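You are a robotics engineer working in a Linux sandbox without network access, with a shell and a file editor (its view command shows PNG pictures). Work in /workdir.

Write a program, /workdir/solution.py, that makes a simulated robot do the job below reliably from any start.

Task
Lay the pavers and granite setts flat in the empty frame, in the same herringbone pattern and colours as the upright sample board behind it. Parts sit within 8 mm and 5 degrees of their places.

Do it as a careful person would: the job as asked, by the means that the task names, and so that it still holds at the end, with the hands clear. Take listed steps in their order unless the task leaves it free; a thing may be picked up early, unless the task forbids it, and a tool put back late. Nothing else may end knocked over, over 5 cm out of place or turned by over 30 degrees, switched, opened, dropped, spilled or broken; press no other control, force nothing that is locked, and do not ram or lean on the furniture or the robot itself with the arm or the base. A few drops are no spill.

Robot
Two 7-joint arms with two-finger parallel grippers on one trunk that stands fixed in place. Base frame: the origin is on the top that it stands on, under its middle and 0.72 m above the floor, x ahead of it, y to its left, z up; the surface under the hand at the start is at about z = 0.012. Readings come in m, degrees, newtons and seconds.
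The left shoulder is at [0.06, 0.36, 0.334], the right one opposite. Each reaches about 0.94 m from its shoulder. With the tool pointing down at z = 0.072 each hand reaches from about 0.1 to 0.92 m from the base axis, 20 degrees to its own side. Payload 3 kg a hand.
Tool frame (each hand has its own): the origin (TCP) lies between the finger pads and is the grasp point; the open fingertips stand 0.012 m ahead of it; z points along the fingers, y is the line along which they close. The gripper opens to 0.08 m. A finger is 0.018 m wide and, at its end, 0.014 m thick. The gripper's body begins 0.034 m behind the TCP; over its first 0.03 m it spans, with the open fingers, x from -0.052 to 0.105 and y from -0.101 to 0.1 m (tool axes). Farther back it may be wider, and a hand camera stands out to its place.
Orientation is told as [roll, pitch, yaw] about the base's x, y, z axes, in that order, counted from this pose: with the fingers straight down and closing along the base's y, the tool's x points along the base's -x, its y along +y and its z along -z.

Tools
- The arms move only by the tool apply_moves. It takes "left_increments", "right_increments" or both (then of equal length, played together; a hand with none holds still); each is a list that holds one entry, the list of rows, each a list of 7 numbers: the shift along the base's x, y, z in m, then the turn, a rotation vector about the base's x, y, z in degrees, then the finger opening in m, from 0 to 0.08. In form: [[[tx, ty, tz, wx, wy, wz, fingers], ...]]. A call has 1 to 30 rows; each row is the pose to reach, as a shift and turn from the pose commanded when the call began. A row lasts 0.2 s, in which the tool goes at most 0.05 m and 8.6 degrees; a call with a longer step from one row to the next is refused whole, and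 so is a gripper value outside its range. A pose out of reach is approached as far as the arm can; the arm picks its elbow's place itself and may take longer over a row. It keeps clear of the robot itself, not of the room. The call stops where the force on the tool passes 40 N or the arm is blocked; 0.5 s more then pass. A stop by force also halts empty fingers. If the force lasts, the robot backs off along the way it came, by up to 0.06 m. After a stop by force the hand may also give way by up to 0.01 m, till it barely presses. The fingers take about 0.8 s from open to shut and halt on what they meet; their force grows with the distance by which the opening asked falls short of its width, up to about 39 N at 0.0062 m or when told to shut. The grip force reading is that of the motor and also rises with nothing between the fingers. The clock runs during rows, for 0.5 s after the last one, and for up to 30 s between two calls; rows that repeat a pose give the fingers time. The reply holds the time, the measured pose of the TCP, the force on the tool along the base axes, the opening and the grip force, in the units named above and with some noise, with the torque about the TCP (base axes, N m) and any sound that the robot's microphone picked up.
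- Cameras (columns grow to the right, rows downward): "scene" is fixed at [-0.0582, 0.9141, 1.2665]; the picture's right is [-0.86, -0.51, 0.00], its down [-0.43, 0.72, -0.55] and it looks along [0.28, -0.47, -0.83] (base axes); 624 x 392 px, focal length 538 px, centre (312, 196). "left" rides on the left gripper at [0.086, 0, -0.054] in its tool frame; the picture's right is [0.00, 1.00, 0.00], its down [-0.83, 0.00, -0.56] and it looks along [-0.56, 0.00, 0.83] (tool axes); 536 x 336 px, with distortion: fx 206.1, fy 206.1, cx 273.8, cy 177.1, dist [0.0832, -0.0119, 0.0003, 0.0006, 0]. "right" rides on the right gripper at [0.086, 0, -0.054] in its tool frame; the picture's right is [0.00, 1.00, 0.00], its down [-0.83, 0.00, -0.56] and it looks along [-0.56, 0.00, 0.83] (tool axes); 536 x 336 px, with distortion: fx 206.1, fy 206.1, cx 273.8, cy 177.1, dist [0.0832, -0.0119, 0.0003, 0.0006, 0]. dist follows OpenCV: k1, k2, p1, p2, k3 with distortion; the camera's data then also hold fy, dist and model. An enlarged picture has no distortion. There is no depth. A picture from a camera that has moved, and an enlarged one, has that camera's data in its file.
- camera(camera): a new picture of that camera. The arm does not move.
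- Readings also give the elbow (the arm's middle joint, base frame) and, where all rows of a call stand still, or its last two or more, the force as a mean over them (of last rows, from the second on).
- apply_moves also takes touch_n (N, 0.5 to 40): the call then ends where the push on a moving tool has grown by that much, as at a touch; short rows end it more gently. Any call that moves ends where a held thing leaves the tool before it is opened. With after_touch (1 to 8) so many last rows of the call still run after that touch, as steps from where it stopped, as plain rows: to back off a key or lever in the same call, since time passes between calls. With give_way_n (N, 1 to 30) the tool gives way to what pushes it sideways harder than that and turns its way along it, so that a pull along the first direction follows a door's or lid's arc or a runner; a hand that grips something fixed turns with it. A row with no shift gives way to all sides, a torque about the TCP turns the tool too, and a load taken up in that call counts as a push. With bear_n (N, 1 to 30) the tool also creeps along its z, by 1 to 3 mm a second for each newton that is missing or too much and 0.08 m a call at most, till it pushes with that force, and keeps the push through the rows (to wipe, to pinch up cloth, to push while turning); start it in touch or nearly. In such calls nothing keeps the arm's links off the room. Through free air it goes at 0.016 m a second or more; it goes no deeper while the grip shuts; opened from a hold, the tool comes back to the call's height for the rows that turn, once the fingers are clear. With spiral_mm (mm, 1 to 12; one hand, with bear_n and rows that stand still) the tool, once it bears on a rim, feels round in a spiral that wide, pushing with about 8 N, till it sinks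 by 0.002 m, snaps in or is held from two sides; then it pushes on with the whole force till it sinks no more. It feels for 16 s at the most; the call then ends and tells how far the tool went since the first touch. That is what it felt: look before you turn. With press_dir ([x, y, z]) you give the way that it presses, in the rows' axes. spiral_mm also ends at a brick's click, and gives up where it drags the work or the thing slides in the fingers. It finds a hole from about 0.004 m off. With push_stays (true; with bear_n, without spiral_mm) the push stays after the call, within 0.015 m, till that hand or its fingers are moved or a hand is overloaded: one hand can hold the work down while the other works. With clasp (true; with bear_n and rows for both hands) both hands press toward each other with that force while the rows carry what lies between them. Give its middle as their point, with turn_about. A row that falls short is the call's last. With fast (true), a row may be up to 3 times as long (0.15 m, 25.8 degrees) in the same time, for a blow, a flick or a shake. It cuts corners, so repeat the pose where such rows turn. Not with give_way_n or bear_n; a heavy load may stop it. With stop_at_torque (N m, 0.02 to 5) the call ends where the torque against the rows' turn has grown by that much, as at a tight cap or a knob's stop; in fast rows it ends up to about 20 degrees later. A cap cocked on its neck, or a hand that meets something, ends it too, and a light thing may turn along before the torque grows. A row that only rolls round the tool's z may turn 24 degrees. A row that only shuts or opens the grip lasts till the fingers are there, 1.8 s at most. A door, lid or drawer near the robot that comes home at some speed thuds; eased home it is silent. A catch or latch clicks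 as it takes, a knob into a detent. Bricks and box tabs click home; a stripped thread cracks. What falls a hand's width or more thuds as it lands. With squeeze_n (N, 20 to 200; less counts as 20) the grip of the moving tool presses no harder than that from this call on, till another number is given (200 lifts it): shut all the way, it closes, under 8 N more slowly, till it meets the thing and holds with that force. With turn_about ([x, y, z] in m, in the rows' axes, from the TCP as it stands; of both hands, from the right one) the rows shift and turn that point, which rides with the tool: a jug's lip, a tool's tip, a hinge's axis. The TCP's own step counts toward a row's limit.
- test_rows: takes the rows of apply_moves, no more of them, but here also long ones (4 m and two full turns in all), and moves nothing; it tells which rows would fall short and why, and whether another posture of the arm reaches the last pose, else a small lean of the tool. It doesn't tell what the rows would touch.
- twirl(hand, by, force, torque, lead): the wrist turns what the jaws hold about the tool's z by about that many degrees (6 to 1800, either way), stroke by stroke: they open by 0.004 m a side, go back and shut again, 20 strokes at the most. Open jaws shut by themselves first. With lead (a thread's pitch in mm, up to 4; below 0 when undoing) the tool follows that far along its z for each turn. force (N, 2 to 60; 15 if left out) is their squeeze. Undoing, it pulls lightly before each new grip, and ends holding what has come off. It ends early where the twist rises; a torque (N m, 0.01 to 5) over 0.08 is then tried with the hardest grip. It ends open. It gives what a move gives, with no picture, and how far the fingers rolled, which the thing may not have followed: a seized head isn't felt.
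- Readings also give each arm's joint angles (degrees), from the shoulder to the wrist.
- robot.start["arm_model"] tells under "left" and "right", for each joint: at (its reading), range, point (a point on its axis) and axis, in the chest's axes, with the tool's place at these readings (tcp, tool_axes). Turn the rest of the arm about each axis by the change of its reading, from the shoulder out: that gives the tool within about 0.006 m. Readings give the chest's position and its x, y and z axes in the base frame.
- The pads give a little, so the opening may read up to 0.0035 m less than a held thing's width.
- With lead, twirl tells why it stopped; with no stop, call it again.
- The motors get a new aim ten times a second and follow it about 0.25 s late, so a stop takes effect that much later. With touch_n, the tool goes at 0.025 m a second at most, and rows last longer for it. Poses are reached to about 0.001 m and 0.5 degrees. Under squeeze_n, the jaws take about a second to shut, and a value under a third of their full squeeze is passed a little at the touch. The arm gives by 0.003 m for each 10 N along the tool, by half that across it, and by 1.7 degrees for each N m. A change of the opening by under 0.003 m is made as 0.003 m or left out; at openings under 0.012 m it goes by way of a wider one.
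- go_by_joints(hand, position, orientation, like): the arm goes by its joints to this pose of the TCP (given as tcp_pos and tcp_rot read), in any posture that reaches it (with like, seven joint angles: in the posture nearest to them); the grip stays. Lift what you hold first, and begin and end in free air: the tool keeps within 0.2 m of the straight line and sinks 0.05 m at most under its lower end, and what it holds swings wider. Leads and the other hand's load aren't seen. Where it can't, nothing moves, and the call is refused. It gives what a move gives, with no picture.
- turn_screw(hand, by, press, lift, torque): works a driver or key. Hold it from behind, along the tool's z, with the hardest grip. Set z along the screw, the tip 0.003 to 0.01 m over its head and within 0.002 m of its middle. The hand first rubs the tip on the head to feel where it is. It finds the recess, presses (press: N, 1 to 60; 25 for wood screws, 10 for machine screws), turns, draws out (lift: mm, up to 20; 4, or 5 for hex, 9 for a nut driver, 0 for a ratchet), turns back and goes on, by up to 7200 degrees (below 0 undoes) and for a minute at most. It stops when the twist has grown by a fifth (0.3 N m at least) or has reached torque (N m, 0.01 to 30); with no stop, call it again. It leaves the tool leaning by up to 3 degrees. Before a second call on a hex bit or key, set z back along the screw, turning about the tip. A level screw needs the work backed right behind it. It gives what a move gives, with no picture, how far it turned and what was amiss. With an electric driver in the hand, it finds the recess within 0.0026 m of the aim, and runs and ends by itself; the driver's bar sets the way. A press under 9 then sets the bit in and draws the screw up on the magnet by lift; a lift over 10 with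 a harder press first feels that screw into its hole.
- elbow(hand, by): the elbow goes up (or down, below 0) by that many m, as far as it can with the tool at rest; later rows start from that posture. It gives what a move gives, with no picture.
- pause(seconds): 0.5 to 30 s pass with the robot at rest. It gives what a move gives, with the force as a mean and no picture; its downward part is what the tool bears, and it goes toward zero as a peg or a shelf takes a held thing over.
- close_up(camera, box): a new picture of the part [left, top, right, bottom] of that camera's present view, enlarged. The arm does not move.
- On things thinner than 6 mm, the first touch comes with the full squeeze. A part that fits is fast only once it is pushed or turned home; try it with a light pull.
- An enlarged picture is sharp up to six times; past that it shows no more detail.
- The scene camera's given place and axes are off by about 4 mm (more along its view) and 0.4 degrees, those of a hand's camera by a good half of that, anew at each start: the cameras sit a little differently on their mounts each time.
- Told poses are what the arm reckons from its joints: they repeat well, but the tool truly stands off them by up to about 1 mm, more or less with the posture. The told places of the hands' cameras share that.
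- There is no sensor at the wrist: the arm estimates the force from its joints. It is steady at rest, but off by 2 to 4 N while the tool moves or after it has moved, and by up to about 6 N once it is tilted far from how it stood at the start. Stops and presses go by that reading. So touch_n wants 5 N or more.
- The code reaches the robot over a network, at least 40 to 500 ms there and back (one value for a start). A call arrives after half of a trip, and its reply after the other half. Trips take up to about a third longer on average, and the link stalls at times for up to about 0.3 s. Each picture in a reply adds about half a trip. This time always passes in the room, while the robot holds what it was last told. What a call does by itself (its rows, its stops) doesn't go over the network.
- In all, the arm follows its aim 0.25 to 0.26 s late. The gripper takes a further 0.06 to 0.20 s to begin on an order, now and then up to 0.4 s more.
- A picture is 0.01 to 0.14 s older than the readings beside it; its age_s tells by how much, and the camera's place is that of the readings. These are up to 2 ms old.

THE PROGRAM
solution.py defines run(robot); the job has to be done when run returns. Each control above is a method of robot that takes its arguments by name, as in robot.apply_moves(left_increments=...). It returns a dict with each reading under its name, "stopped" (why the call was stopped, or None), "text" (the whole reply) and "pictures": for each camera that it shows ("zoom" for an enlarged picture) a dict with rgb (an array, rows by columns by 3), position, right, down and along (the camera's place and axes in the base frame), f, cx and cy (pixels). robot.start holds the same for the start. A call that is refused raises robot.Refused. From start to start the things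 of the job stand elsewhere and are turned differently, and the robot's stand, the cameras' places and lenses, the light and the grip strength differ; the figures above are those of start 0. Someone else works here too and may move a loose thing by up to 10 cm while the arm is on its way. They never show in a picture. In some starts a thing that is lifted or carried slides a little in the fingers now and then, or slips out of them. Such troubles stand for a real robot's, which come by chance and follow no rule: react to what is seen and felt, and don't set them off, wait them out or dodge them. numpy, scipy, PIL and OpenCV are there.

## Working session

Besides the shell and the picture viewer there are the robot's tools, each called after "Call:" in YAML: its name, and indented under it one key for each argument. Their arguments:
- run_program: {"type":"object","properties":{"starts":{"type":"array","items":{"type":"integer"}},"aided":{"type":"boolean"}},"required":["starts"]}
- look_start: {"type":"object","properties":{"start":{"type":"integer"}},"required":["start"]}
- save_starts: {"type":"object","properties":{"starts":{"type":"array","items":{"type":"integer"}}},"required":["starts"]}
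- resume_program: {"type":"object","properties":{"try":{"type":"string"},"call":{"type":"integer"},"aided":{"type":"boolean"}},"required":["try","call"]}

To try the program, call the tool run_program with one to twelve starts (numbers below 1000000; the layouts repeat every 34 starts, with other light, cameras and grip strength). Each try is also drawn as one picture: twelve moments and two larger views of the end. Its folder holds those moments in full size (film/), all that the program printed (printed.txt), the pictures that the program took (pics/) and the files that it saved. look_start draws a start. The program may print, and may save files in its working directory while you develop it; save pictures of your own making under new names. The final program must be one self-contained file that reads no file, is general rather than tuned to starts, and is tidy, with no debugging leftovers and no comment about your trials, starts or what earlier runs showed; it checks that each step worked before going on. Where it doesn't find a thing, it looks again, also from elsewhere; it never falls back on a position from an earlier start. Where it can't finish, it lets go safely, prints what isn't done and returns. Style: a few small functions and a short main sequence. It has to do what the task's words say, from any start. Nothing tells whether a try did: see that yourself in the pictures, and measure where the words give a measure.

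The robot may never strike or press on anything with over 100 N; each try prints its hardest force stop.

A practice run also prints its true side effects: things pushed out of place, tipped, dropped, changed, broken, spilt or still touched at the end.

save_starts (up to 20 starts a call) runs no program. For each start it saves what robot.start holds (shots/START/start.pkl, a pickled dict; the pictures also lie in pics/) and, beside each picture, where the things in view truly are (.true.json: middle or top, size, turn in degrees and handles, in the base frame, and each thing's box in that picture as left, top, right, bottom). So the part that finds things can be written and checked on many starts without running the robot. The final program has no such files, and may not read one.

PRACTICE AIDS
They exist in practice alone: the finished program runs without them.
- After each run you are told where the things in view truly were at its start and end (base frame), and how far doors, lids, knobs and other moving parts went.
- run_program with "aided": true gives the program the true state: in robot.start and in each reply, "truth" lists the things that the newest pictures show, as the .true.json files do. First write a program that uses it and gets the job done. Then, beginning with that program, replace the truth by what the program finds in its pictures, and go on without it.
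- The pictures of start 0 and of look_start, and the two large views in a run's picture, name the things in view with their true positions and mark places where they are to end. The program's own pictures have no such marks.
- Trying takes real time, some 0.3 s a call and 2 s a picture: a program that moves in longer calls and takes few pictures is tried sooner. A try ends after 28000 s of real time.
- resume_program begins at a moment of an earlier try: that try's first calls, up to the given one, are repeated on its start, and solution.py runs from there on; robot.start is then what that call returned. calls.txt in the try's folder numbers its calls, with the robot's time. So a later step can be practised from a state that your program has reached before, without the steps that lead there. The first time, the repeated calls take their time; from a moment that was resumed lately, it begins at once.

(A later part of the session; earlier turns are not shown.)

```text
truly, at the start (base frame, m): granite sett middle [0.271, 0.037, 0.015], turned -60.0 degrees; beige paver middle [0.56, -0.48, 0.015], turned -22.0 degrees; beige paver middle [0.584, -0.271, 0.015], turned 17.0 degrees; granite sett middle [0.242, -0.045, 0.015], turned -114.0 degrees; red paver middle [0.376, 0.355, 0.015], turned 9.0 degrees; red paver middle [0.596, 0.427, 0.015], turned -100.0 degrees; red paver middle [0.345, 0.257, 0.015], turned -10.0 degrees; red paver middle [0.384, -0.27, 0.015], turned -4.0 degrees; granite sett middle [0.267, 0.135, 0.015], turned 104.0 degrees; beige paver middle [0.324, 0.469, 0.015], turned 31.0 degrees; beige paver middle [0.558, 0.257, 0.015], turned 26.0 degrees; beige paver middle [0.6, -0.358, 0.015], turned -9.0 degrees; granite sett middle [0.249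, -0.122, 0.015], turned -91.0 degrees; granite sett middle [0.148, 0.196, 0.015], turned 107.0 degrees; red paver middle [0.328, -0.451, 0.015], turned -27.0 degrees; red paver middle [0.359, -0.355, 0.015], turned -7.0 degrees
truly, at the end (base frame, m): granite sett middle [0.271, 0.037, 0.015], turned -60.0 degrees; beige paver middle [0.56, -0.48, 0.015], turned -22.0 degrees; beige paver middle [0.584, -0.271, 0.015], turned 17.0 degrees; granite sett middle [0.242, -0.045, 0.015], turned -114.0 degrees; red paver middle [0.376, 0.355, 0.015], turned 9.0 degrees; red paver middle [0.596, 0.427, 0.015], turned -100.0 degrees; red paver middle [0.345, 0.257, 0.015], turned -10.0 degrees; red paver middle [0.384, -0.27, 0.015], turned -4.0 degrees; granite sett middle [0.267, 0.135, 0.015], turned 104.0 degrees; beige paver middle [0.324, 0.469, 0.015], turned 31.0 degrees; beige paver middle [0.558, 0.257, 0.015], turned 26.0 degrees; beige paver middle [0.6, -0.358, 0.015], turned -9.0 degrees; granite sett middle [0.249, -0.122, 0.015], turned -91.0 degrees; granite sett middle [0.148, 0.196, 0.015], turned 107.0 degrees; red paver middle [0.328, -0.451, 0.015], turned -27.0 degrees; red paver middle [0.359, -0.355, 0.015], turned -7.0 degrees
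at64(-0.203), 0.37] [0, 0, 0] -> [0.5669, -0.2032, 0.3698] [-0.2, 0.1, 0.0] [11.5, -4.3, 5.6, 117.9, 0.3, 66.6, 17.0] None
left [0.42, 0.42, 0.38] [0, 15, 0] -> [0.4199, 0.4196, 0.3801] [-0.1, 15.0, 0.0] [0.4, -24.8, -7.5, 134.4, -4.7, 85.2, -5.1] None
right [0.42, -0.35, 0.38] [0, 15, 0] -> [0.4198, -0.3493, 0.3795] [0.2, 14.7, 0.2] [5.3, -25.6, -3.3, 135.4, -0.7, 84.9, 2.4] None
right [0.42, 0.05, 0.38] [0, 15, 0] -> [0.4198, 0.0503, 0.3803] [-0.3, 14.9, 0.0] [22.8, 4.7, 23.2, 104.4, 8.7, 82.0, 43.9] None
right [0.45, 0.05, 0.3] [0, -20, 0] -> [0.4502, 0.0501, 0.2998] [0.0, -20.1, 0.2] [24.6, -0.3, 24.6, 127.8, -22.9, 41.3, 64.9] None
right [0.36, 0.05, 0.2] [0, 0, 0] -> [0.3597, 0.0503, 0.1999] [0.1, 0.0, -0.1] [26.4, 4.8, 27.4, 134.8, -3.3, 40.8, 56.3] None
right [0.36, 0.05, 0.11] [0, 0, 0] -> [0.3599, 0.0502, 0.1103] [0.1, -0.1, -0.1] [29.1, 17.2, 23.4, 135.7, -13.9, 29.0, 63.8] None
right [0.42, -0.03, 0.13] [0, 0, 90] -> [0.42, -0.0298, 0.1302] [-0.3, -0.2, 90.0] [3.7, 13.3, 37.2, 139.6, -16.0, 30.4, -36.1] None
right [0.42, -0.05, 0.24] [0, 0, 90] -> [0.4195, -0.0501, 0.2401] [-0.1, 0.1, 89.9] [-0.3, -6.8, 41.1, 139.3, 5.9, 45.9, -53.5] None
right [0.4, 0.13, 0.2] [0, 0, -50] -> [0.4003, 0.1298, 0.1999] [-0.2, -0.2, -49.9] [24.9, 20.3, 31.9, 115.5, -14.5, 48.2, 114.9] None
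right [0.42, -0.42, 0.38] [0, 0, 0] -> [0.4198, -0.4201, 0.38] [0.1, 0.0, -0.2] [-0.1, -35.1, -8.0, 144.7, -4.8, 70.2, -4.9] None
left [0.42, 0.05, 0.38] [0, 15, 0] -> [0.4202, 0.0496, 0.3801] [0.0, 15.0, 0.0] [17.0, -7.5, 19.1, 117.8, 11.3, 81.8, 32.9] None
left [0.45, 0.05, 0.3] [0, -20, 0] -> [0.4502, 0.0503, 0.3003] [-0.1, -19.9, -0.1] [13.8, -13.9, 26.8, 142.6, -11.4, 35.0, 49.2] None
left [0.36, 0.05, 0.2] [0, 0, 0] -> [0.3597, 0.0499, 0.2002] [0.0, 0.1, -0.1] [20.8, -8.2, 25.7, 149.1, 5.8, 38.4, 41.6] None
left [0.36, 0.05, 0.11] [0, 0, 0] -> [0.3602, 0.0498, 0.1102] [0.0, 0.0, -0.1] [19.8, 7.3, 24.7, 150.4, -7.6, 23.2, 51.3] None
left [0.42, 0.13, 0.13] [0, 0, -90] -> [0.4198, 0.1301, 0.1299] [-0.1, 0.4, -89.9] [4.9, 3.0, 27.2, 151.2, -3.6, 26.4, -54.6] None
left [0.42, 0.15000000000000002, 0.24] [0, 0, -90] -> [0.4196, 0.15, 0.2403] [0.1, 0.2, -89.8] [6.3, -16.3, 24.5, 149.8, 9.1, 45.5, -66.3] None
left [0.4, -0.03, 0.2] [0, 0, 50] -> [0.4003, -0.0296, 0.1995] [0.0, 0.2, 50.1] [6.4, 7.8, 42.4, 132.8, -7.6, 41.7, 104.3] None
left [0.42, 0.42, 0.38] [0, 0, 0] -> [0.4199, 0.4203, 0.3802] [-0.2, -0.1, 0.1] [-6.5, -34.8, -2.7, 144.7, -1.4, 69.9, -8.1] None
87.06226634979248

start 6: the program ran to its end; ended at 60 s after 36 calls; force stops 0; side effects: none; picture: runs/004_start6/film.png
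truly, at the start (base frame, m): granite sett middle [0.238, -0.007, 0.015], turned -107.0 degrees; beige paver middle [0.559, -0.518, 0.015], turned 106.0 degrees; beige paver middle [0.545, -0.291, 0.015], turned 5.0 degrees; granite sett middle [0.254, -0.084, 0.015], turned -179.0 degrees; red paver middle [0.502, 0.314, 0.015], turned 0.0 degrees; red paver middle [0.629, 0.334, 0.015], turned 18.0 degrees; red paver middle [0.422, 0.219, 0.015], turned -12.0 degrees; red paver middle [0.404, -0.317, 0.015], turned -4.0 degrees; granite sett middle [0.269, 0.068, 0.015], turned -98.0 degrees; beige paver middle [0.409, 0.435, 0.015], turned -34.0 degrees; beige paver middle [0.633, 0.197, 0.015], turned 18.0 degrees; beige paver middle [0.583, -0.366, 0.015], turned -2.0 degrees; granite sett middle [0.235, -0.171, 0.015], turned 110.0 degrees; granite sett middle [0.213, 0.179, 0.015], turned -90.0 degrees; red paver middle [0.305, -0.51, 0.015], turned 27.0 degrees; red paver middle [0.444, -0.418, 0.015], turned 19.0 degrees
truly, at the end (base frame, m): granite sett middle [0.238, -0.007, 0.015], turned -107.0 degrees; beige paver middle [0.559, -0.518, 0.015], turned 106.0 degrees; beige paver middle [0.545, -0.291, 0.015], turned 5.0 degrees; granite sett middle [0.254, -0.084, 0.015], turned -179.0 degrees; red paver middle [0.502, 0.314, 0.015], turned 0.0 degrees; red paver middle [0.629, 0.334, 0.015], turned 18.0 degrees; red paver middle [0.422, 0.219, 0.015], turned -12.0 degrees; red paver middle [0.404, -0.317, 0.015], turned -4.0 degrees; granite sett middle [0.269, 0.068, 0.015], turned -98.0 degrees; beige paver middle [0.409, 0.435, 0.015], turned -34.0 degrees; beige paver middle [0.633, 0.197, 0.015], turned 18.0 degrees; beige paver middle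 [0.583, -0.366, 0.015], turned -2.0 degrees; granite sett middle [0.235, -0.171, 0.015], turned 110.0 degrees; granite sett middle [0.213, 0.179, 0.015], turned -90.0 degrees; red paver middle [0.305, -0.51, 0.015], turned 27.0 degrees; red paver middle [0.444, -0.418, 0.015], turned 19.0 degrees
999993), np.float64(-0.1935), 0.37] [0, 0, 0] -> [0.4761, -0.1931, 0.37] [0.0, -0.2, 0.0] [14.9, -19.0, 6.4, 133.2, 2.2, 65.6, 20.0] None
left [0.42, 0.42, 0.38] [0, 15, 0] -> [0.4197, 0.4197, 0.3799] [-0.1, 15.0, -0.2] [-0.9, -24.8, -6.4, 134.5, -4.3, 85.1, -5.6] None
right [0.42, -0.35, 0.38] [0, 15, 0] -> [0.4193, -0.3502, 0.3798] [0.2, 14.9, -0.1] [7.7, -25.7, -5.6, 135.3, -1.4, 85.1, 3.5] None
right [0.42, 0.05, 0.38] [0, 15, 0] -> [0.42, 0.0502, 0.38] [0.2, 14.9, -0.1] [25.0, 4.4, 20.6, 104.8, 9.3, 81.5, 43.7] None
right [0.45, 0.05, 0.3] [0, -20, 0] -> [0.4496, 0.0499, 0.3] [0.1, -19.8, 0.0] [26.9, -0.3, 22.3, 127.8, -22.5, 41.4, 64.8] None
right [0.36, 0.05, 0.2] [0, 0, 0] -> [0.3594, 0.0499, 0.2] [-0.3, -0.1, 0.0] [28.8, 4.7, 25.1, 134.7, -3.4, 41.2, 56.3] None
right [0.36, 0.05, 0.11] [0, 0, 0] -> [0.36, 0.0496, 0.1096] [0.0, -0.1, 0.0] [31.0, 17.0, 21.5, 135.8, -13.0, 28.9, 63.1] None
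right [0.42, -0.03, 0.13] [0, 0, 90] -> [0.42, -0.0305, 0.1303] [0.0, -0.2, 89.7] [5.9, 12.8, 35.0, 139.7, -14.3, 30.3, -37.1] None
right [0.42, -0.05, 0.24] [0, 0, 90] -> [0.4195, -0.0498, 0.2402] [0.1, 0.1, 90.0] [2.3, -6.4, 38.4, 139.2, 5.5, 46.1, -53.3] None
right [0.4, 0.13, 0.2] [0, 0, -50] -> [0.3997, 0.1295, 0.1995] [0.1, 0.0, -50.1] [26.3, 19.9, 30.3, 116.0, -13.5, 47.4, 114.5] None
right [0.42, -0.42, 0.38] [0, 0, 0] -> [0.42, -0.4205, 0.3801] [0.1, 0.1, -0.3] [2.8, -35.2, -10.5, 144.5, -6.3, 70.5, -3.4] None
left [0.42, 0.05, 0.38] [0, 15, 0] -> [0.4201, 0.0494, 0.3802] [0.0, 14.9, -0.2] [15.8, -7.6, 20.3, 117.7, 11.3, 81.8, 32.6] None
left [0.45, 0.05, 0.3] [0, -20, 0] -> [0.45, 0.0501, 0.2999] [-0.1, -20.1, 0.1] [12.5, -14.0, 28.2, 142.6, -11.3, 34.9, 49.4] None
left [0.36, 0.05, 0.2] [0, 0, 0] -> [0.3596, 0.0502, 0.1999] [-0.1, -0.1, 0.1] [19.6, -8.4, 26.9, 149.4, 6.1, 38.1, 41.6] None
left [0.36, 0.05, 0.11] [0, 0, 0] -> [0.3601, 0.0495, 0.1104] [0.0, 0.0, 0.0] [18.6, 7.4, 25.9, 150.4, -8.2, 23.2, 51.9] None
left [0.42, 0.13, 0.13] [0, 0, -90] -> [0.4201, 0.1302, 0.1302] [-0.1, 0.2, -90.1] [3.3, 3.0, 28.7, 151.3, -3.4, 26.4, -55.1] None
left [0.42, 0.15000000000000002, 0.24] [0, 0, -90] -> [0.4191, 0.1501, 0.2404] [0.0, 0.1, -90.1] [4.9, -16.5, 25.9, 149.7, 9.9, 45.7, -67.2] None
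left [0.4, -0.03, 0.2] [0, 0, 50] -> [0.4003, -0.0297, 0.2003] [0.2, 0.0, 49.8] [4.8, 8.0, 44.1, 132.6, -8.2, 42.1, 104.6] None
left [0.42, 0.42, 0.38] [0, 0, 0] -> [0.4194, 0.4199, 0.3799] [0.0, 0.0, -0.2] [-7.4, -34.8, -1.8, 144.8, -1.1, 70.0, -8.6] None
83.39771294593811

start 7: the program ran to its end; ended at 56 s after 36 calls; force stops 0; side effects: none; picture: runs/004_start7/film.png
truly, at the start (base frame, m): granite sett middle [0.245, 0.084, 0.015], turned -102.0 degrees; beige paver middle [0.596, -0.4, 0.015], turned -1.0 degrees; beige paver middle [0.547, -0.216, 0.015], turned 1.0 degrees; granite sett middle [0.243, 0.009, 0.015], turned -78.0 degrees; red paver middle [0.448, 0.398, 0.015], turned 2.0 degrees; red paver middle [0.611, 0.51, 0.015], turned 35.0 degrees; red paver middle [0.378, 0.308, 0.015], turned 1.0 degrees; red paver middle [0.424, -0.222, 0.015], turned -12.0 degrees; granite sett middle [0.168, 0.073, 0.015], turned -88.0 degrees; beige paver middle [0.33, 0.428, 0.015], turned -91.0 degrees; beige paver middle [0.599, 0.337, 0.015], turned -27.0 degrees; beige paver middle [0.571, -0.322, 0.015], turned 1.0 degrees; granite sett middle [0.226, -0.068, 0.015], turned -91.0 degrees; granite sett middle [0.191, 0.17, 0.015], turned -111.0 degrees; red paver middle [0.347, -0.423, 0.015], turned 24.0 degrees; red paver middle [0.401, -0.318, 0.015], turned -17.0 degrees
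truly, at the end (base frame, m): granite sett middle [0.245, 0.084, 0.015], turned -102.0 degrees; beige paver middle [0.596, -0.4, 0.015], turned -1.0 degrees; beige paver middle [0.547, -0.216, 0.015], turned 1.0 degrees; granite sett middle [0.243, 0.009, 0.015], turned -78.0 degrees; red paver middle [0.448, 0.398, 0.015], turned 2.0 degrees; red paver middle [0.611, 0.51, 0.015], turned 35.0 degrees; red paver middle [0.378, 0.308, 0.015], turned 1.0 degrees; red paver middle [0.424, -0.222, 0.015], turned -12.0 degrees; granite sett middle [0.168, 0.073, 0.015], turned -88.0 degrees; beige paver middle [0.33, 0.428, 0.015], turned -91.0 degrees; beige paver middle [0.599, 0.337, 0.015], turned -27.0 degrees; beige paver middle [0.571, -0.322, 0.015], turned 1.0 degrees; granite sett middle [0.226, -0.068, 0.015], turned -91.0 degrees; granite sett middle [0.191, 0.17, 0.015], turned -111.0 degrees; red paver middle [0.347, -0.423, 0.015], turned 24.0 degrees; red paver middle [0.401, -0.318, 0.015], turned -17.0 degrees
0.5526), np.float64(-0.1008), 0.37] [0, 0, 0] -> [0.5525, -0.101, 0.3698] [0.0, 0.1, 0.0] [22.5, 0.1, 5.2, 112.7, 0.0, 67.3, 27.7] None
left [0.42, 0.42, 0.38] [0, 15, 0] -> [0.4206, 0.42, 0.3799] [0.1, 14.8, -0.1] [-2.8, -24.7, -4.7, 134.5, -3.9, 84.8, -6.1] None
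right [0.42, -0.35, 0.38] [0, 15, 0] -> [0.4196, -0.3496, 0.3796] [-0.2, 14.9, 0.0] [11.1, -25.7, -8.3, 135.2, -2.7, 85.2, 4.6] None
right [0.42, 0.05, 0.38] [0, 15, 0] -> [0.42, 0.0506, 0.3801] [0.0, 15.0, 0.0] [28.1, 4.5, 17.5, 104.6, 9.4, 81.8, 43.5] None
right [0.45, 0.05, 0.3] [0, -20, 0] -> [0.4499, 0.0503, 0.2997] [0.0, -19.7, 0.1] [30.0, -0.2, 19.2, 127.8, -22.5, 41.4, 64.6] None
right [0.36, 0.05, 0.2] [0, 0, 0] -> [0.3603, 0.0502, 0.1998] [-0.1, 0.2, 0.1] [31.6, 4.8, 22.1, 134.5, -2.6, 41.2, 55.6] None
right [0.36, 0.05, 0.11] [0, 0, 0] -> [0.36, 0.0502, 0.11] [-0.1, 0.1, 0.1] [33.6, 16.8, 19.1, 135.6, -11.2, 29.1, 61.6] None
right [0.42, -0.03, 0.13] [0, 0, 90] -> [0.4204, -0.0298, 0.1302] [0.0, -0.2, 89.8] [9.2, 12.5, 31.9, 139.6, -12.9, 30.3, -38.2] None
right [0.42, -0.05, 0.24] [0, 0, 90] -> [0.4194, -0.0499, 0.2397] [0.0, -0.2, 89.8] [6.1, -6.2, 34.7, 139.4, 5.1, 45.7, -52.8] None
right [0.4, 0.13, 0.2] [0, 0, -50] -> [0.4004, 0.13, 0.2001] [0.1, 0.2, -50.0] [28.4, 19.5, 28.0, 115.9, -12.0, 47.3, 113.2] None
right [0.42, -0.42, 0.38] [0, 0, 0] -> [0.4201, -0.4198, 0.3799] [-0.2, 0.1, 0.0] [5.9, -35.6, -13.1, 144.5, -8.2, 70.6, -2.0] None
left [0.42, 0.05, 0.38] [0, 15, 0] -> [0.42, 0.05, 0.3805] [0.1, 14.8, -0.1] [14.0, -7.7, 22.1, 117.8, 11.4, 81.9, 32.5] None
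left [0.45, 0.05, 0.3] [0, -20, 0] -> [0.4502, 0.0503, 0.3003] [0.3, -20.1, 0.0] [10.5, -14.2, 30.2, 142.4, -10.6, 35.2, 48.8] None
left [0.36, 0.05, 0.2] [0, 0, 0] -> [0.3598, 0.05, 0.2004] [0.2, -0.1, 0.0] [17.8, -8.4, 28.8, 149.1, 6.1, 38.6, 41.5] None
left [0.36, 0.05, 0.11] [0, 0, 0] -> [0.36, 0.0503, 0.1099] [-0.1, 0.0, 0.0] [16.6, 7.4, 27.7, 150.5, -8.8, 23.0, 52.2] None
left [0.42, 0.13, 0.13] [0, 0, -90] -> [0.4201, 0.1302, 0.1295] [-0.2, -0.1, -89.7] [1.0, 3.1, 30.9, 151.4, -3.2, 26.1, -55.0] None
left [0.42, 0.15000000000000002, 0.24] [0, 0, -90] -> [0.4197, 0.1501, 0.2403] [-0.1, -0.1, -89.7] [2.8, -16.6, 27.9, 149.6, 11.0, 45.8, -67.8] None
left [0.4, -0.03, 0.2] [0, 0, 50] -> [0.4002, -0.0292, 0.2004] [0.0, -0.3, 49.9] [-2.3, 9.0, 51.3, 132.7, -10.9, 42.2, 106.6] None
left [0.42, 0.42, 0.38] [0, 0, 0] -> [0.42, 0.42, 0.3798] [-0.2, 0.2, -0.1] [-10.2, -34.6, 0.5, 144.6, 0.5, 70.2, -10.0] None
92.86437153816223

start 8: the program ran to its end; ended at 63 s after 36 calls; force stops 0; side effects: none; picture: runs/004_start8/film.png
truly, at the start (base frame, m): granite sett middle [0.256, 0.182, 0.015], turned -75.0 degrees; beige paver middle [0.557, -0.28, 0.015], turned 1.0 degrees; beige paver middle [0.59, -0.089, 0.015], turned 10.0 degrees; granite sett middle [0.208, 0.097, 0.015], turned -89.0 degrees; red paver middle [0.425, 0.506, 0.015], turned 10.0 degrees; red paver middle [0.567, 0.624, 0.015], turned -68.0 degrees; red paver middle [0.393, 0.419, 0.015], turned -3.0 degrees; red paver middle [0.379, -0.123, 0.015], turned -12.0 degrees; granite sett middle [0.218, 0.258, 0.015], turned -77.0 degrees; beige paver middle [0.288, 0.565, 0.015], turned -43.0 degrees; beige paver middle [0.644, 0.411, 0.015], turned 157.0 degrees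; beige paver middle [0.535, -0.205, 0.015], turned 3.0 degrees; granite sett middle [0.247, 0.007, 0.015], turned -96.0 degrees; granite sett middle [0.278, 0.397, 0.015], turned -93.0 degrees; red paver middle [0.421, -0.333, 0.015], turned 29.0 degrees; red paver middle [0.325, -0.23, 0.015], turned -1.0 degrees
truly, at the end (base frame, m): granite sett middle [0.256, 0.182, 0.015], turned -75.0 degrees; beige paver middle [0.557, -0.28, 0.015], turned 1.0 degrees; beige paver middle [0.59, -0.089, 0.015], turned 10.0 degrees; granite sett middle [0.208, 0.097, 0.015], turned -89.0 degrees; red paver middle [0.425, 0.506, 0.015], turned 10.0 degrees; red paver middle [0.567, 0.624, 0.015], turned -68.0 degrees; red paver middle [0.393, 0.419, 0.015], turned -3.0 degrees; red paver middle [0.379, -0.123, 0.015], turned -12.0 degrees; granite sett middle [0.218, 0.258, 0.015], turned -77.0 degrees; beige paver middle [0.288, 0.565, 0.015], turned -43.0 degrees; beige paver middle [0.644, 0.411, 0.015], turned 157.0 degrees; beige paver middle [0.535, -0.205, 0.015], turned 3.0 degrees; granite sett middle [0.247, 0.007, 0.015], turned -96.0 degrees; granite sett middle [0.278, 0.397, 0.015], turned -93.0 degrees; red paver middle [0.421, -0.333, 0.015], turned 29.0 degrees; red paver middle [0.325, -0.23, 0.015], turned -1.0 degrees
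loat64(0.0122), 0.37] [0, 0, 0] -> [0.521, 0.0119, 0.3702] [0.0, 0.1, -0.1] [33.4, 6.4, 5.7, 104.8, -0.6, 68.9, 39.4] None
left [0.42, 0.42, 0.38] [0, 15, 0] -> [0.4196, 0.4198, 0.3799] [0.0, 15.2, 0.1] [-17.1, -24.8, 7.7, 134.4, 0.5, 85.1, -10.5] None
right [0.42, -0.35, 0.38] [0, 15, 0] -> [0.4195, -0.35, 0.3802] [0.2, 15.0, 0.3] [17.7, -26.3, -14.2, 135.1, -4.6, 85.6, 6.5] None
right [0.42, 0.05, 0.38] [0, 15, 0] -> [0.4199, 0.0503, 0.3796] [0.2, 15.1, 0.3] [34.1, 4.4, 11.3, 104.7, 10.0, 81.8, 42.8] None
right [0.45, 0.05, 0.3] [0, -20, 0] -> [0.4499, 0.0499, 0.3002] [0.1, -19.9, 0.1] [35.9, -0.3, 13.3, 127.9, -22.6, 41.3, 64.7] None
right [0.36, 0.05, 0.2] [0, 0, 0] -> [0.3601, 0.0497, 0.2003] [0.1, 0.2, 0.1] [37.4, 4.5, 16.3, 134.7, -1.7, 41.1, 54.8] None
right [0.36, 0.05, 0.11] [0, 0, 0] -> [0.3597, 0.05, 0.1103] [0.0, 0.2, 0.1] [38.6, 16.2, 14.4, 135.8, -8.0, 28.7, 59.3] None
right [0.42, -0.03, 0.13] [0, 0, 90] -> [0.4201, -0.0299, 0.1299] [0.2, -0.2, 89.8] [15.2, 11.8, 26.2, 139.7, -9.9, 30.1, -40.3] None
right [0.42, -0.05, 0.24] [0, 0, 90] -> [0.4199, -0.0495, 0.2398] [0.2, -0.2, 89.8] [12.6, -5.6, 28.1, 139.2, 4.0, 45.8, -52.0] None
right [0.4, 0.13, 0.2] [0, 0, -50] -> [0.3998, 0.13, 0.2003] [0.3, -0.1, -50.1] [32.8, 18.7, 23.5, 116.2, -10.3, 46.8, 112.3] None
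right [0.42, -0.42, 0.38] [0, 0, 0] -> [0.4196, -0.4198, 0.3798] [0.0, 0.0, 0.0] [11.2, -36.7, -17.5, 144.6, -11.0, 71.1, 0.6] None
left [0.42, 0.05, 0.38] [0, 15, 0] -> [0.4193, 0.0495, 0.3803] [0.0, 15.2, 0.1] [-2.0, -9.0, 37.0, 117.6, 13.9, 82.6, 30.7] None
left [0.45, 0.05, 0.3] [0, -20, 0] -> [0.4491, 0.0497, 0.3] [0.0, -19.6, 0.3] [-4.6, -17.6, 45.5, 142.5, -0.7, 35.0, 41.9] None
left [0.36, 0.05, 0.2] [0, 0, 0] -> [0.359, 0.0502, 0.2004] [0.1, 0.0, 0.2] [2.8, -10.3, 44.3, 149.1, 11.4, 38.9, 37.9] None
left [0.36, 0.05, 0.11] [0, 0, 0] -> [0.3596, 0.0501, 0.1102] [0.0, 0.0, 0.2] [1.1, 9.0, 42.2, 150.2, -15.2, 23.8, 57.1] None
left [0.42, 0.13, 0.13] [0, 0, -90] -> [0.4193, 0.1304, 0.1303] [0.0, -0.2, -90.0] [-25.3, 4.5, 56.4, 151.5, -8.2, 26.1, -51.5] None
left [0.42, 0.15000000000000002, 0.24] [0, 0, -90] -> [0.4191, 0.1498, 0.2404] [-0.1, 0.0, -90.0] [-19.4, -22.7, 50.5, 148.9, 23.4, 48.5, -77.3] None
left [0.4, -0.03, 0.2] [0, 0, 50] -> [0.3994, -0.0297, 0.2002] [0.0, -0.2, 50.0] [-50.8, -40.3, 96.3, 129.4, 49.6, 57.3, 65.1] None
left [0.42, 0.42, 0.38] [0, 0, 0] -> [0.4193, 0.4209, 0.3803] [-0.1, -0.1, 0.1] [-37.3, -38.2, 23.3, 144.3, 15.0, 72.1, -23.2] None
98.60889506340027

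start 9: the program ran to its end; ended at 50 s after 36 calls; force stops 0; side effects: none; picture: runs/004_start9/film.png
truly, at the start (base frame, m): granite sett middle [0.252, 0.095, 0.015], turned -73.0 degrees; beige paver middle [0.546, -0.416, 0.015], turned -25.0 degrees; beige paver middle [0.601, -0.189, 0.015], turned -18.0 degrees; granite sett middle [0.259, 0.007, 0.015], turned -73.0 degrees; red paver middle [0.318, 0.406, 0.015], turned 11.0 degrees; red paver middle [0.677, 0.429, 0.015], turned -34.0 degrees; red paver middle [0.373, 0.305, 0.015], turned 25.0 degrees; red paver middle [0.396, -0.219, 0.015], turned 7.0 degrees; granite sett middle [0.257, 0.169, 0.015], turned -96.0 degrees; beige paver middle [0.45, 0.507, 0.015], turned -25.0 degrees; beige paver middle [0.522, 0.363, 0.015], turned 100.0 degrees; beige paver middle [0.541, -0.276, 0.015], turned -3.0 degrees; granite sett middle [0.17, 0.038, 0.015], turned -123.0 degrees; granite sett middle [0.172, 0.186, 0.015], turned 166.0 degrees; red paver middle [0.346, -0.419, 0.015], turned 16.0 degrees; red paver middle [0.354, -0.323, 0.015], turned 12.0 degrees
truly, at the end (base frame, m): granite sett middle [0.252, 0.095, 0.015], turned -73.0 degrees; beige paver middle [0.546, -0.416, 0.015], turned -25.0 degrees; beige paver middle [0.601, -0.189, 0.015], turned -18.0 degrees; granite sett middle [0.259, 0.007, 0.015], turned -73.0 degrees; red paver middle [0.318, 0.406, 0.015], turned 11.0 degrees; red paver middle [0.677, 0.429, 0.015], turned -34.0 degrees; red paver middle [0.373, 0.305, 0.015], turned 25.0 degrees; red paver middle [0.396, -0.219, 0.015], turned 7.0 degrees; granite sett middle [0.257, 0.169, 0.015], turned -96.0 degrees; beige paver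 middle [0.45, 0.507, 0.015], turned -25.0 degrees; beige paver middle [0.522, 0.363, 0.015], turned 100.0 degrees; beige paver middle [0.541, -0.276, 0.015], turned -3.0 degrees; granite sett middle [0.17, 0.038, 0.015], turned -123.0 degrees; granite sett middle [0.172, 0.186, 0.015], turned 166.0 degrees; red paver middle [0.346, -0.419, 0.015], turned 16.0 degrees; red paver middle [0.354, -0.323, 0.015], turned 12.0 degrees
, np.float64(-0.0822), 0.37] [0, 0, 0] -> [0.5433, -0.0829, 0.37] [-0.1, 0.1, 0.0] [24.4, 0.1, 5.5, 112.6, 0.0, 67.3, 29.8] None
left [0.42, 0.42, 0.38] [0, 15, 0] -> [0.42, 0.4198, 0.38] [0.0, 14.9, -0.1] [-4.6, -24.6, -3.1, 134.5, -3.3, 85.0, -6.7] None
right [0.42, -0.35, 0.38] [0, 15, 0] -> [0.4193, -0.3497, 0.3802] [0.1, 15.1, 0.0] [12.0, -25.7, -9.2, 135.0, -2.8, 85.5, 4.8] None
right [0.42, 0.05, 0.38] [0, 15, 0] -> [0.4194, 0.0503, 0.3803] [0.1, 15.1, -0.1] [28.9, 4.5, 16.6, 104.6, 9.6, 81.8, 43.4] None
right [0.45, 0.05, 0.3] [0, -20, 0] -> [0.45, 0.0504, 0.3002] [-0.1, -20.1, 0.1] [30.9, -0.2, 18.4, 127.7, -23.1, 41.5, 65.1] None
right [0.36, 0.05, 0.2] [0, 0, 0] -> [0.3599, 0.0501, 0.2002] [0.0, 0.0, 0.0] [32.5, 4.6, 21.2, 134.7, -2.6, 41.1, 55.7] None
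right [0.36, 0.05, 0.11] [0, 0, 0] -> [0.3601, 0.0498, 0.1098] [0.0, 0.0, 0.0] [36.6, 16.5, 16.2, 135.7, -9.6, 28.7, 60.6] None
right [0.42, -0.03, 0.13] [0, 0, 90] -> [0.4206, -0.0301, 0.1297] [-0.1, 0.0, 90.0] [12.9, 12.1, 28.4, 139.7, -11.6, 30.1, -39.2] None
right [0.42, -0.05, 0.24] [0, 0, 90] -> [0.4192, -0.0502, 0.2398] [-0.1, 0.0, 89.9] [10.1, -6.0, 30.6, 139.5, 4.2, 45.6, -52.2] None
right [0.4, 0.13, 0.2] [0, 0, -50] -> [0.3999, 0.1295, 0.2003] [-0.2, 0.0, -49.9] [31.1, 19.1, 25.3, 115.9, -10.9, 47.5, 112.4] None
right [0.42, -0.42, 0.38] [0, 0, 0] -> [0.4198, -0.4203, 0.3799] [-0.2, 0.0, -0.1] [6.9, -35.9, -13.9, 144.6, -8.7, 70.7, -1.5] None
left [0.42, 0.05, 0.38] [0, 15, 0] -> [0.4201, 0.0502, 0.3805] [0.1, 15.0, -0.1] [12.2, -7.8, 23.6, 117.7, 11.8, 82.0, 32.3] None
left [0.45, 0.05, 0.3] [0, -20, 0] -> [0.4503, 0.0503, 0.3] [-0.2, -20.1, -0.1] [9.1, -14.5, 31.5, 142.7, -9.4, 34.6, 47.8] None
left [0.36, 0.05, 0.2] [0, 0, 0] -> [0.36, 0.0502, 0.1999] [0.0, 0.1, 0.0] [16.4, -8.5, 30.1, 149.1, 7.0, 38.5, 40.8] None
left [0.36, 0.05, 0.11] [0, 0, 0] -> [0.3598, 0.0501, 0.1095] [0.0, 0.1, 0.0] [15.4, 7.6, 28.9, 150.4, -9.3, 23.2, 52.5] None
left [0.42, 0.13, 0.13] [0, 0, -90] -> [0.4194, 0.1303, 0.1303] [0.1, 0.2, -90.0] [-0.3, 3.0, 32.3, 151.5, -4.0, 26.2, -54.4] None
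left [0.42, 0.15000000000000002, 0.24] [0, 0, -90] -> [0.4191, 0.1501, 0.2402] [0.1, 0.2, -89.9] [-0.3, -17.3, 31.2, 149.7, 12.2, 45.9, -68.7] None
left [0.4, -0.03, 0.2] [0, 0, 50] -> [0.3998, -0.0301, 0.2003] [0.2, -0.2, 49.9] [-4.9, 9.8, 53.9, 132.5, -12.0, 42.6, 107.5] None
left [0.42, 0.42, 0.38] [0, 0, 0] -> [0.4197, 0.4198, 0.3805] [0.1, 0.0, 0.1] [-13.1, -34.8, 3.1, 144.7, 1.8, 70.1, -11.0] None
85.06867909431458

start 10: the program ran to its end; ended at 56 s after 36 calls; force stops 0; side effects: none; picture: runs/004_start10/film.png
truly, at the start (base frame, m): granite sett middle [0.234, 0.093, 0.015], turned -95.0 degrees; beige paver middle [0.526, -0.423, 0.015], turned -105.0 degrees; beige paver middle [0.53, -0.205, 0.015], turned -9.0 degrees; granite sett middle [0.241, 0.013, 0.015], turned -79.0 degrees; red paver middle [0.415, 0.405, 0.015], turned 1.0 degrees; red paver middle [0.565, 0.493, 0.015], turned 142.0 degrees; red paver middle [0.361, 0.289, 0.015], turned 6.0 degrees; red paver middle [0.395, -0.196, 0.015], turned -36.0 degrees; granite sett middle [0.233, 0.184, 0.015], turned -87.0 degrees; beige paver middle [0.414, 0.498, 0.015], turned -176.0 degrees; beige paver middle [0.527, 0.31, 0.015], turned 22.0 degrees; beige paver middle [0.543, -0.291, 0.015], turned 16.0 degrees; granite sett middle [0.225, -0.063, 0.015], turned -78.0 degrees; granite sett middle [0.256, 0.333, 0.015], turned -81.0 degrees; red paver middle [0.39, -0.41, 0.015], turned -19.0 degrees; red paver middle [0.374, -0.298, 0.015], turned 3.0 degrees
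truly, at the end (base frame, m): granite sett middle [0.234, 0.093, 0.015], turned -95.0 degrees; beige paver middle [0.526, -0.423, 0.015], turned -105.0 degrees; beige paver middle [0.53, -0.205, 0.015], turned -9.0 degrees; granite sett middle [0.241, 0.013, 0.015], turned -79.0 degrees; red paver middle [0.415, 0.405, 0.015], turned 1.0 degrees; red paver middle [0.565, 0.493, 0.015], turned 142.0 degrees; red paver middle [0.361, 0.289, 0.015], turned 6.0 degrees; red paver middle [0.395, -0.196, 0.015], turned -36.0 degrees; granite sett middle [0.233, 0.184, 0.015], turned -87.0 degrees; beige paver middle [0.414, 0.498, 0.015], turned -176.0 degrees; beige paver middle [0.527, 0.31, 0.015], turned 22.0 degrees; beige paver middle [0.543, -0.291, 0.015], turned 16.0 degrees; granite sett middle [0.225, -0.063, 0.015], turned -78.0 degrees; granite sett middle [0.256, 0.333, 0.015], turned -81.0 degrees; red paver middle [0.39, -0.41, 0.015], turned -19.0 degrees; red paver middle [0.374, -0.298, 0.015], turned 3.0 degrees
t64(-0.1427), 0.37] [0, 0, 0] -> [0.6126, -0.1431, 0.3699] [0.2, 0.1, 0.0] [16.2, 6.5, 5.4, 104.7, -0.4, 68.8, 21.8] None
left [0.42, 0.42, 0.38] [0, 15, 0] -> [0.4196, 0.4201, 0.3803] [0.0, 14.8, 0.1] [-9.4, -24.7, 0.9, 134.6, -1.8, 84.8, -8.1] None
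right [0.42, -0.35, 0.38] [0, 15, 0] -> [0.4202, -0.3502, 0.3799] [0.1, 14.8, 0.0] [7.0, -25.6, -4.9, 135.2, -1.3, 85.0, 3.1] None
right [0.42, 0.05, 0.38] [0, 15, 0] -> [0.4194, 0.0503, 0.38] [0.0, 14.7, 0.0] [24.4, 4.4, 21.4, 104.9, 9.1, 81.4, 43.7] None
right [0.45, 0.05, 0.3] [0, -20, 0] -> [0.4504, 0.05, 0.3004] [0.1, -19.9, 0.1] [26.2, -0.3, 22.9, 127.8, -22.6, 41.3, 64.7] None
right [0.36, 0.05, 0.2] [0, 0, 0] -> [0.3604, 0.0494, 0.2005] [-0.1, -0.1, 0.1] [28.0, 4.7, 25.7, 134.7, -3.3, 41.1, 56.0] None
right [0.36, 0.05, 0.11] [0, 0, 0] -> [0.3603, 0.0499, 0.1099] [-0.1, -0.1, 0.1] [30.5, 17.1, 22.0, 135.6, -13.4, 29.2, 63.2] None
right [0.42, -0.03, 0.13] [0, 0, 90] -> [0.4204, -0.0299, 0.1298] [-0.2, -0.1, 90.1] [5.5, 13.1, 35.4, 139.5, -15.2, 30.5, -36.7] None
right [0.42, -0.05, 0.24] [0, 0, 90] -> [0.4198, -0.0495, 0.2401] [-0.2, -0.1, 90.0] [1.7, -6.5, 39.0, 139.3, 5.7, 45.7, -53.4] None
right [0.4, 0.13, 0.2] [0, 0, -50] -> [0.3998, 0.1297, 0.1996] [-0.1, 0.1, -49.8] [25.9, 20.1, 30.7, 115.8, -13.5, 47.7, 114.1] None
right [0.42, -0.42, 0.38] [0, 0, 0] -> [0.4194, -0.4197, 0.3801] [0.0, -0.1, -0.1] [2.5, -35.5, -10.2, 144.7, -6.2, 70.3, -3.7] None
left [0.42, 0.05, 0.38] [0, 15, 0] -> [0.4199, 0.0496, 0.38] [0.0, 15.0, 0.0] [7.7, -8.1, 27.9, 117.8, 12.5, 82.1, 31.9] None
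left [0.45, 0.05, 0.3] [0, -20, 0] -> [0.4497, 0.0496, 0.3003] [-0.1, -20.0, -0.1] [4.7, -15.3, 36.1, 142.7, -6.9, 34.6, 46.0] None
left [0.36, 0.05, 0.2] [0, 0, 0] -> [0.36, 0.0502, 0.2004] [-0.1, 0.2, 0.0] [12.1, -8.9, 34.6, 149.1, 8.5, 38.7, 39.7] None
left [0.36, 0.05, 0.11] [0, 0, 0] -> [0.3596, 0.0496, 0.11] [-0.1, 0.2, 0.0] [10.9, 7.9, 33.1, 150.4, -10.4, 23.4, 53.4] None
left [0.42, 0.13, 0.13] [0, 0, -90] -> [0.4204, 0.1301, 0.1298] [-0.3, 0.1, -90.2] [-5.8, 3.5, 37.6, 151.1, -4.6, 26.5, -54.3] None
left [0.42, 0.15000000000000002, 0.24] [0, 0, -90] -> [0.4191, 0.1495, 0.2398] [-0.3, 0.1, -90.1] [-6.9, -18.4, 37.8, 149.3, 15.5, 46.7, -71.4] None
left [0.4, -0.03, 0.2] [0, 0, 50] -> [0.3997, -0.0303, 0.1997] [0.0, -0.2, 49.9] [-11.7, 11.9, 60.8, 132.4, -15.7, 42.8, 110.1] None
left [0.42, 0.42, 0.38] [0, 0, 0] -> [0.4195, 0.4198, 0.3802] [0.0, -0.1, -0.1] [-18.9, -35.3, 8.1, 144.8, 4.9, 70.2, -14.1] None
78.7104721069336

start 11: the program ran to its end; ended at 53 s after 36 calls; force stops 0; side effects: none; picture: runs/004_start11/film.png
truly, at the start (base frame, m): granite sett middle [0.235, 0.092, 0.015], turned -101.0 degrees; beige paver middle [0.558, -0.405, 0.015], turned -18.0 degrees; beige paver middle [0.543, -0.189, 0.015], turned 0.0 degrees; granite sett middle [0.265, -0.009, 0.015], turned 50.0 degrees; red paver middle [0.43, 0.399, 0.015], turned 0.0 degrees; red paver middle [0.549, 0.491, 0.015], turned -1.0 degrees; red paver middle [0.411, 0.308, 0.015], turned 32.0 degrees; red paver middle [0.348, -0.192, 0.015], turned 0.0 degrees; granite sett middle [0.272, 0.17, 0.015], turned -113.0 degrees; beige paver middle [0.286, 0.453, 0.015], turned -53.0 degrees; beige paver middle [0.625, 0.334, 0.015], turned -33.0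 degrees; beige paver middle [0.596, -0.282, 0.015], turned 12.0 degrees; granite sett middle [0.274, -0.109, 0.015], turned -12.0 degrees; granite sett middle [0.182, 0.189, 0.015], turned -85.0 degrees; red paver middle [0.411, -0.414, 0.015], turned -24.0 degrees; red paver middle [0.39, -0.307, 0.015], turned -3.0 degrees
truly, at the end (base frame, m): granite sett middle [0.235, 0.092, 0.015], turned -101.0 degrees; beige paver middle [0.558, -0.405, 0.015], turned -18.0 degrees; beige paver middle [0.543, -0.189, 0.015], turned 0.0 degrees; granite sett middle [0.265, -0.009, 0.015], turned 50.0 degrees; red paver middle [0.43, 0.399, 0.015], turned 0.0 degrees; red paver middle [0.549, 0.491, 0.015], turned -1.0 degrees; red paver middle [0.411, 0.308, 0.015], turned 32.0 degrees; red paver middle [0.348, -0.192, 0.015], turned 0.0 degrees; granite sett middle [0.272, 0.17, 0.015], turned -113.0 degrees; beige paver middle [0.286, 0.453, 0.015], turned -53.0 degrees; beige paver middle [0.625, 0.334, 0.015], turned -33.0 degrees; beige paver middle [0.596, -0.282, 0.015], turned 12.0 degrees; granite sett middle [0.274, -0.109, 0.015], turned -12.0 degrees; granite sett middle [0.182, 0.189, 0.015], turned -85.0 degrees; red paver middle [0.411, -0.414, 0.015], turned -24.0 degrees; red paver middle [0.39, -0.307, 0.015], turned -3.0 degrees
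p.float64(-0.0813), 0.37] [0, 0, 0] -> [0.4878, -0.0813, 0.3701] [0.3, 0.1, 0.1] [-14.9, -11.5, 45.2, 121.9, 9.1, 66.5, 26.0] None
left [0.42, 0.42, 0.38] [0, 15, 0] -> [0.4192, 0.4203, 0.3802] [0.2, 15.1, -0.1] [-0.9, -24.8, -6.4, 134.5, -4.5, 85.2, -5.5] None
right [0.42, -0.35, 0.38] [0, 15, 0] -> [0.4198, -0.3495, 0.3799] [0.0, 14.9, 0.1] [-21.4, -27.1, 19.7, 135.0, 7.6, 85.8, -6.6] None
right [0.42, 0.05, 0.38] [0, 15, 0] -> [0.42, 0.0501, 0.38] [0.0, 14.9, 0.1] [-4.8, 6.9, 52.3, 104.7, 5.6, 81.3, 46.2] None
right [0.45, 0.05, 0.3] [0, -20, 0] -> [0.4499, 0.0505, 0.3] [-0.2, -20.0, 0.1] [-3.3, -0.3, 52.6, 127.7, -22.7, 41.6, 64.9] None
right [0.36, 0.05, 0.2] [0, 0, 0] -> [0.3594, 0.0505, 0.1999] [0.0, 0.1, 0.0] [-4.5, 8.4, 58.3, 134.5, -10.7, 41.6, 61.5] None
right [0.36, 0.05, 0.11] [0, 0, 0] -> [0.3596, 0.0502, 0.1097] [0.0, 0.1, 0.0] [6.8, 22.8, 44.4, 134.5, -30.1, 32.4, 75.0] None
right [0.42, -0.03, 0.13] [0, 0, 90] -> [0.4201, -0.0297, 0.1301] [0.0, -0.1, 90.0] [-25.5, 26.8, 64.9, 137.3, -41.1, 38.2, -18.7] None
right [0.42, -0.05, 0.24] [0, 0, 90] -> [0.4198, -0.0494, 0.2401] [0.0, -0.1, 89.9] [-60.2, 23.4, 102.1, 137.9, -29.7, 51.3, -27.3] None
right [0.4, 0.13, 0.2] [0, 0, -50] -> [0.4002, 0.1301, 0.1998] [0.1, 0.2, -50.1] [15.3, 23.0, 42.2, 115.5, -20.3, 48.7, 118.9] None
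right [0.42, -0.42, 0.38] [0, 0, 0] -> [0.4202, -0.4196, 0.3795] [0.0, 0.0, 0.0] [-7.4, -34.7, -1.6, 144.8, -1.0, 69.9, -8.4] None
left [0.42, 0.05, 0.38] [0, 15, 0] -> [0.4198, 0.05, 0.3799] [0.1, 15.1, 0.0] [15.8, -7.6, 20.3, 117.8, 11.4, 81.9, 32.8] None
left [0.45, 0.05, 0.3] [0, -20, 0] -> [0.4493, 0.0505, 0.2996] [-0.1, -20.0, 0.3] [12.5, -14.1, 28.2, 142.7, -11.1, 35.0, 49.4] None
left [0.36, 0.05, 0.2] [0, 0, 0] -> [0.3595, 0.0504, 0.2003] [-0.1, -0.2, 0.3] [19.6, -8.5, 26.9, 149.4, 6.0, 38.1, 41.8] None
left [0.36, 0.05, 0.11] [0, 0, 0] -> [0.3596, 0.05, 0.1095] [-0.1, -0.2, 0.2] [18.6, 7.3, 25.9, 150.7, -8.5, 22.8, 52.4] None
left [0.42, 0.13, 0.13] [0, 0, -90] -> [0.4197, 0.1304, 0.13] [-0.1, -0.1, -90.1] [3.1, 2.9, 28.8, 151.4, -2.9, 26.1, -55.5] None
left [0.42, 0.15000000000000002, 0.24] [0, 0, -90] -> [0.4195, 0.1501, 0.2398] [-0.1, -0.1, -90.1] [4.7, -16.4, 26.1, 149.7, 10.2, 45.6, -67.4] None
left [0.4, -0.03, 0.2] [0, 0, 50] -> [0.4, -0.03, 0.1996] [0.1, 0.0, 50.1] [4.7, 8.1, 44.2, 132.7, -8.5, 41.8, 105.1] None
left [0.42, 0.42, 0.38] [0, 0, 0] -> [0.4201, 0.4203, 0.38] [0.2, 0.0, -0.1] [-7.7, -34.7, -1.5, 144.7, -1.1, 70.0, -8.6] None
81.45131206512451
```

```bash
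cd /workdir; ls runs/004_start0/pics | grep png | tr '\n' ' '; python3 -c "
import cv2,numpy as np,glob
rows=[]
for s in [1,3,5,7,8,10]:
    f=sorted(glob.glob(f'runs/004_start{s}/pics/*zoom.png'))
    rows.append(np.hstack([cv2.imread(f[i]) for i in (0,1,3)]))
cv2.imwrite('tmp/m1.png',np.vstack(rows))
"
```

```text
000_left.png 000_right.png 000_scene.png 004_zoom.png 007_zoom.png 010_zoom.png 012_zoom.png 014_zoom.png 017_zoom.png 019_zoom.png 022_zoom.png 024_zoom.png 028_zoom.png 030_zoom.png 033_zoom.png 035_zoom.png 038_zoom.png 040_zoom.png 043_zoom.png 
```

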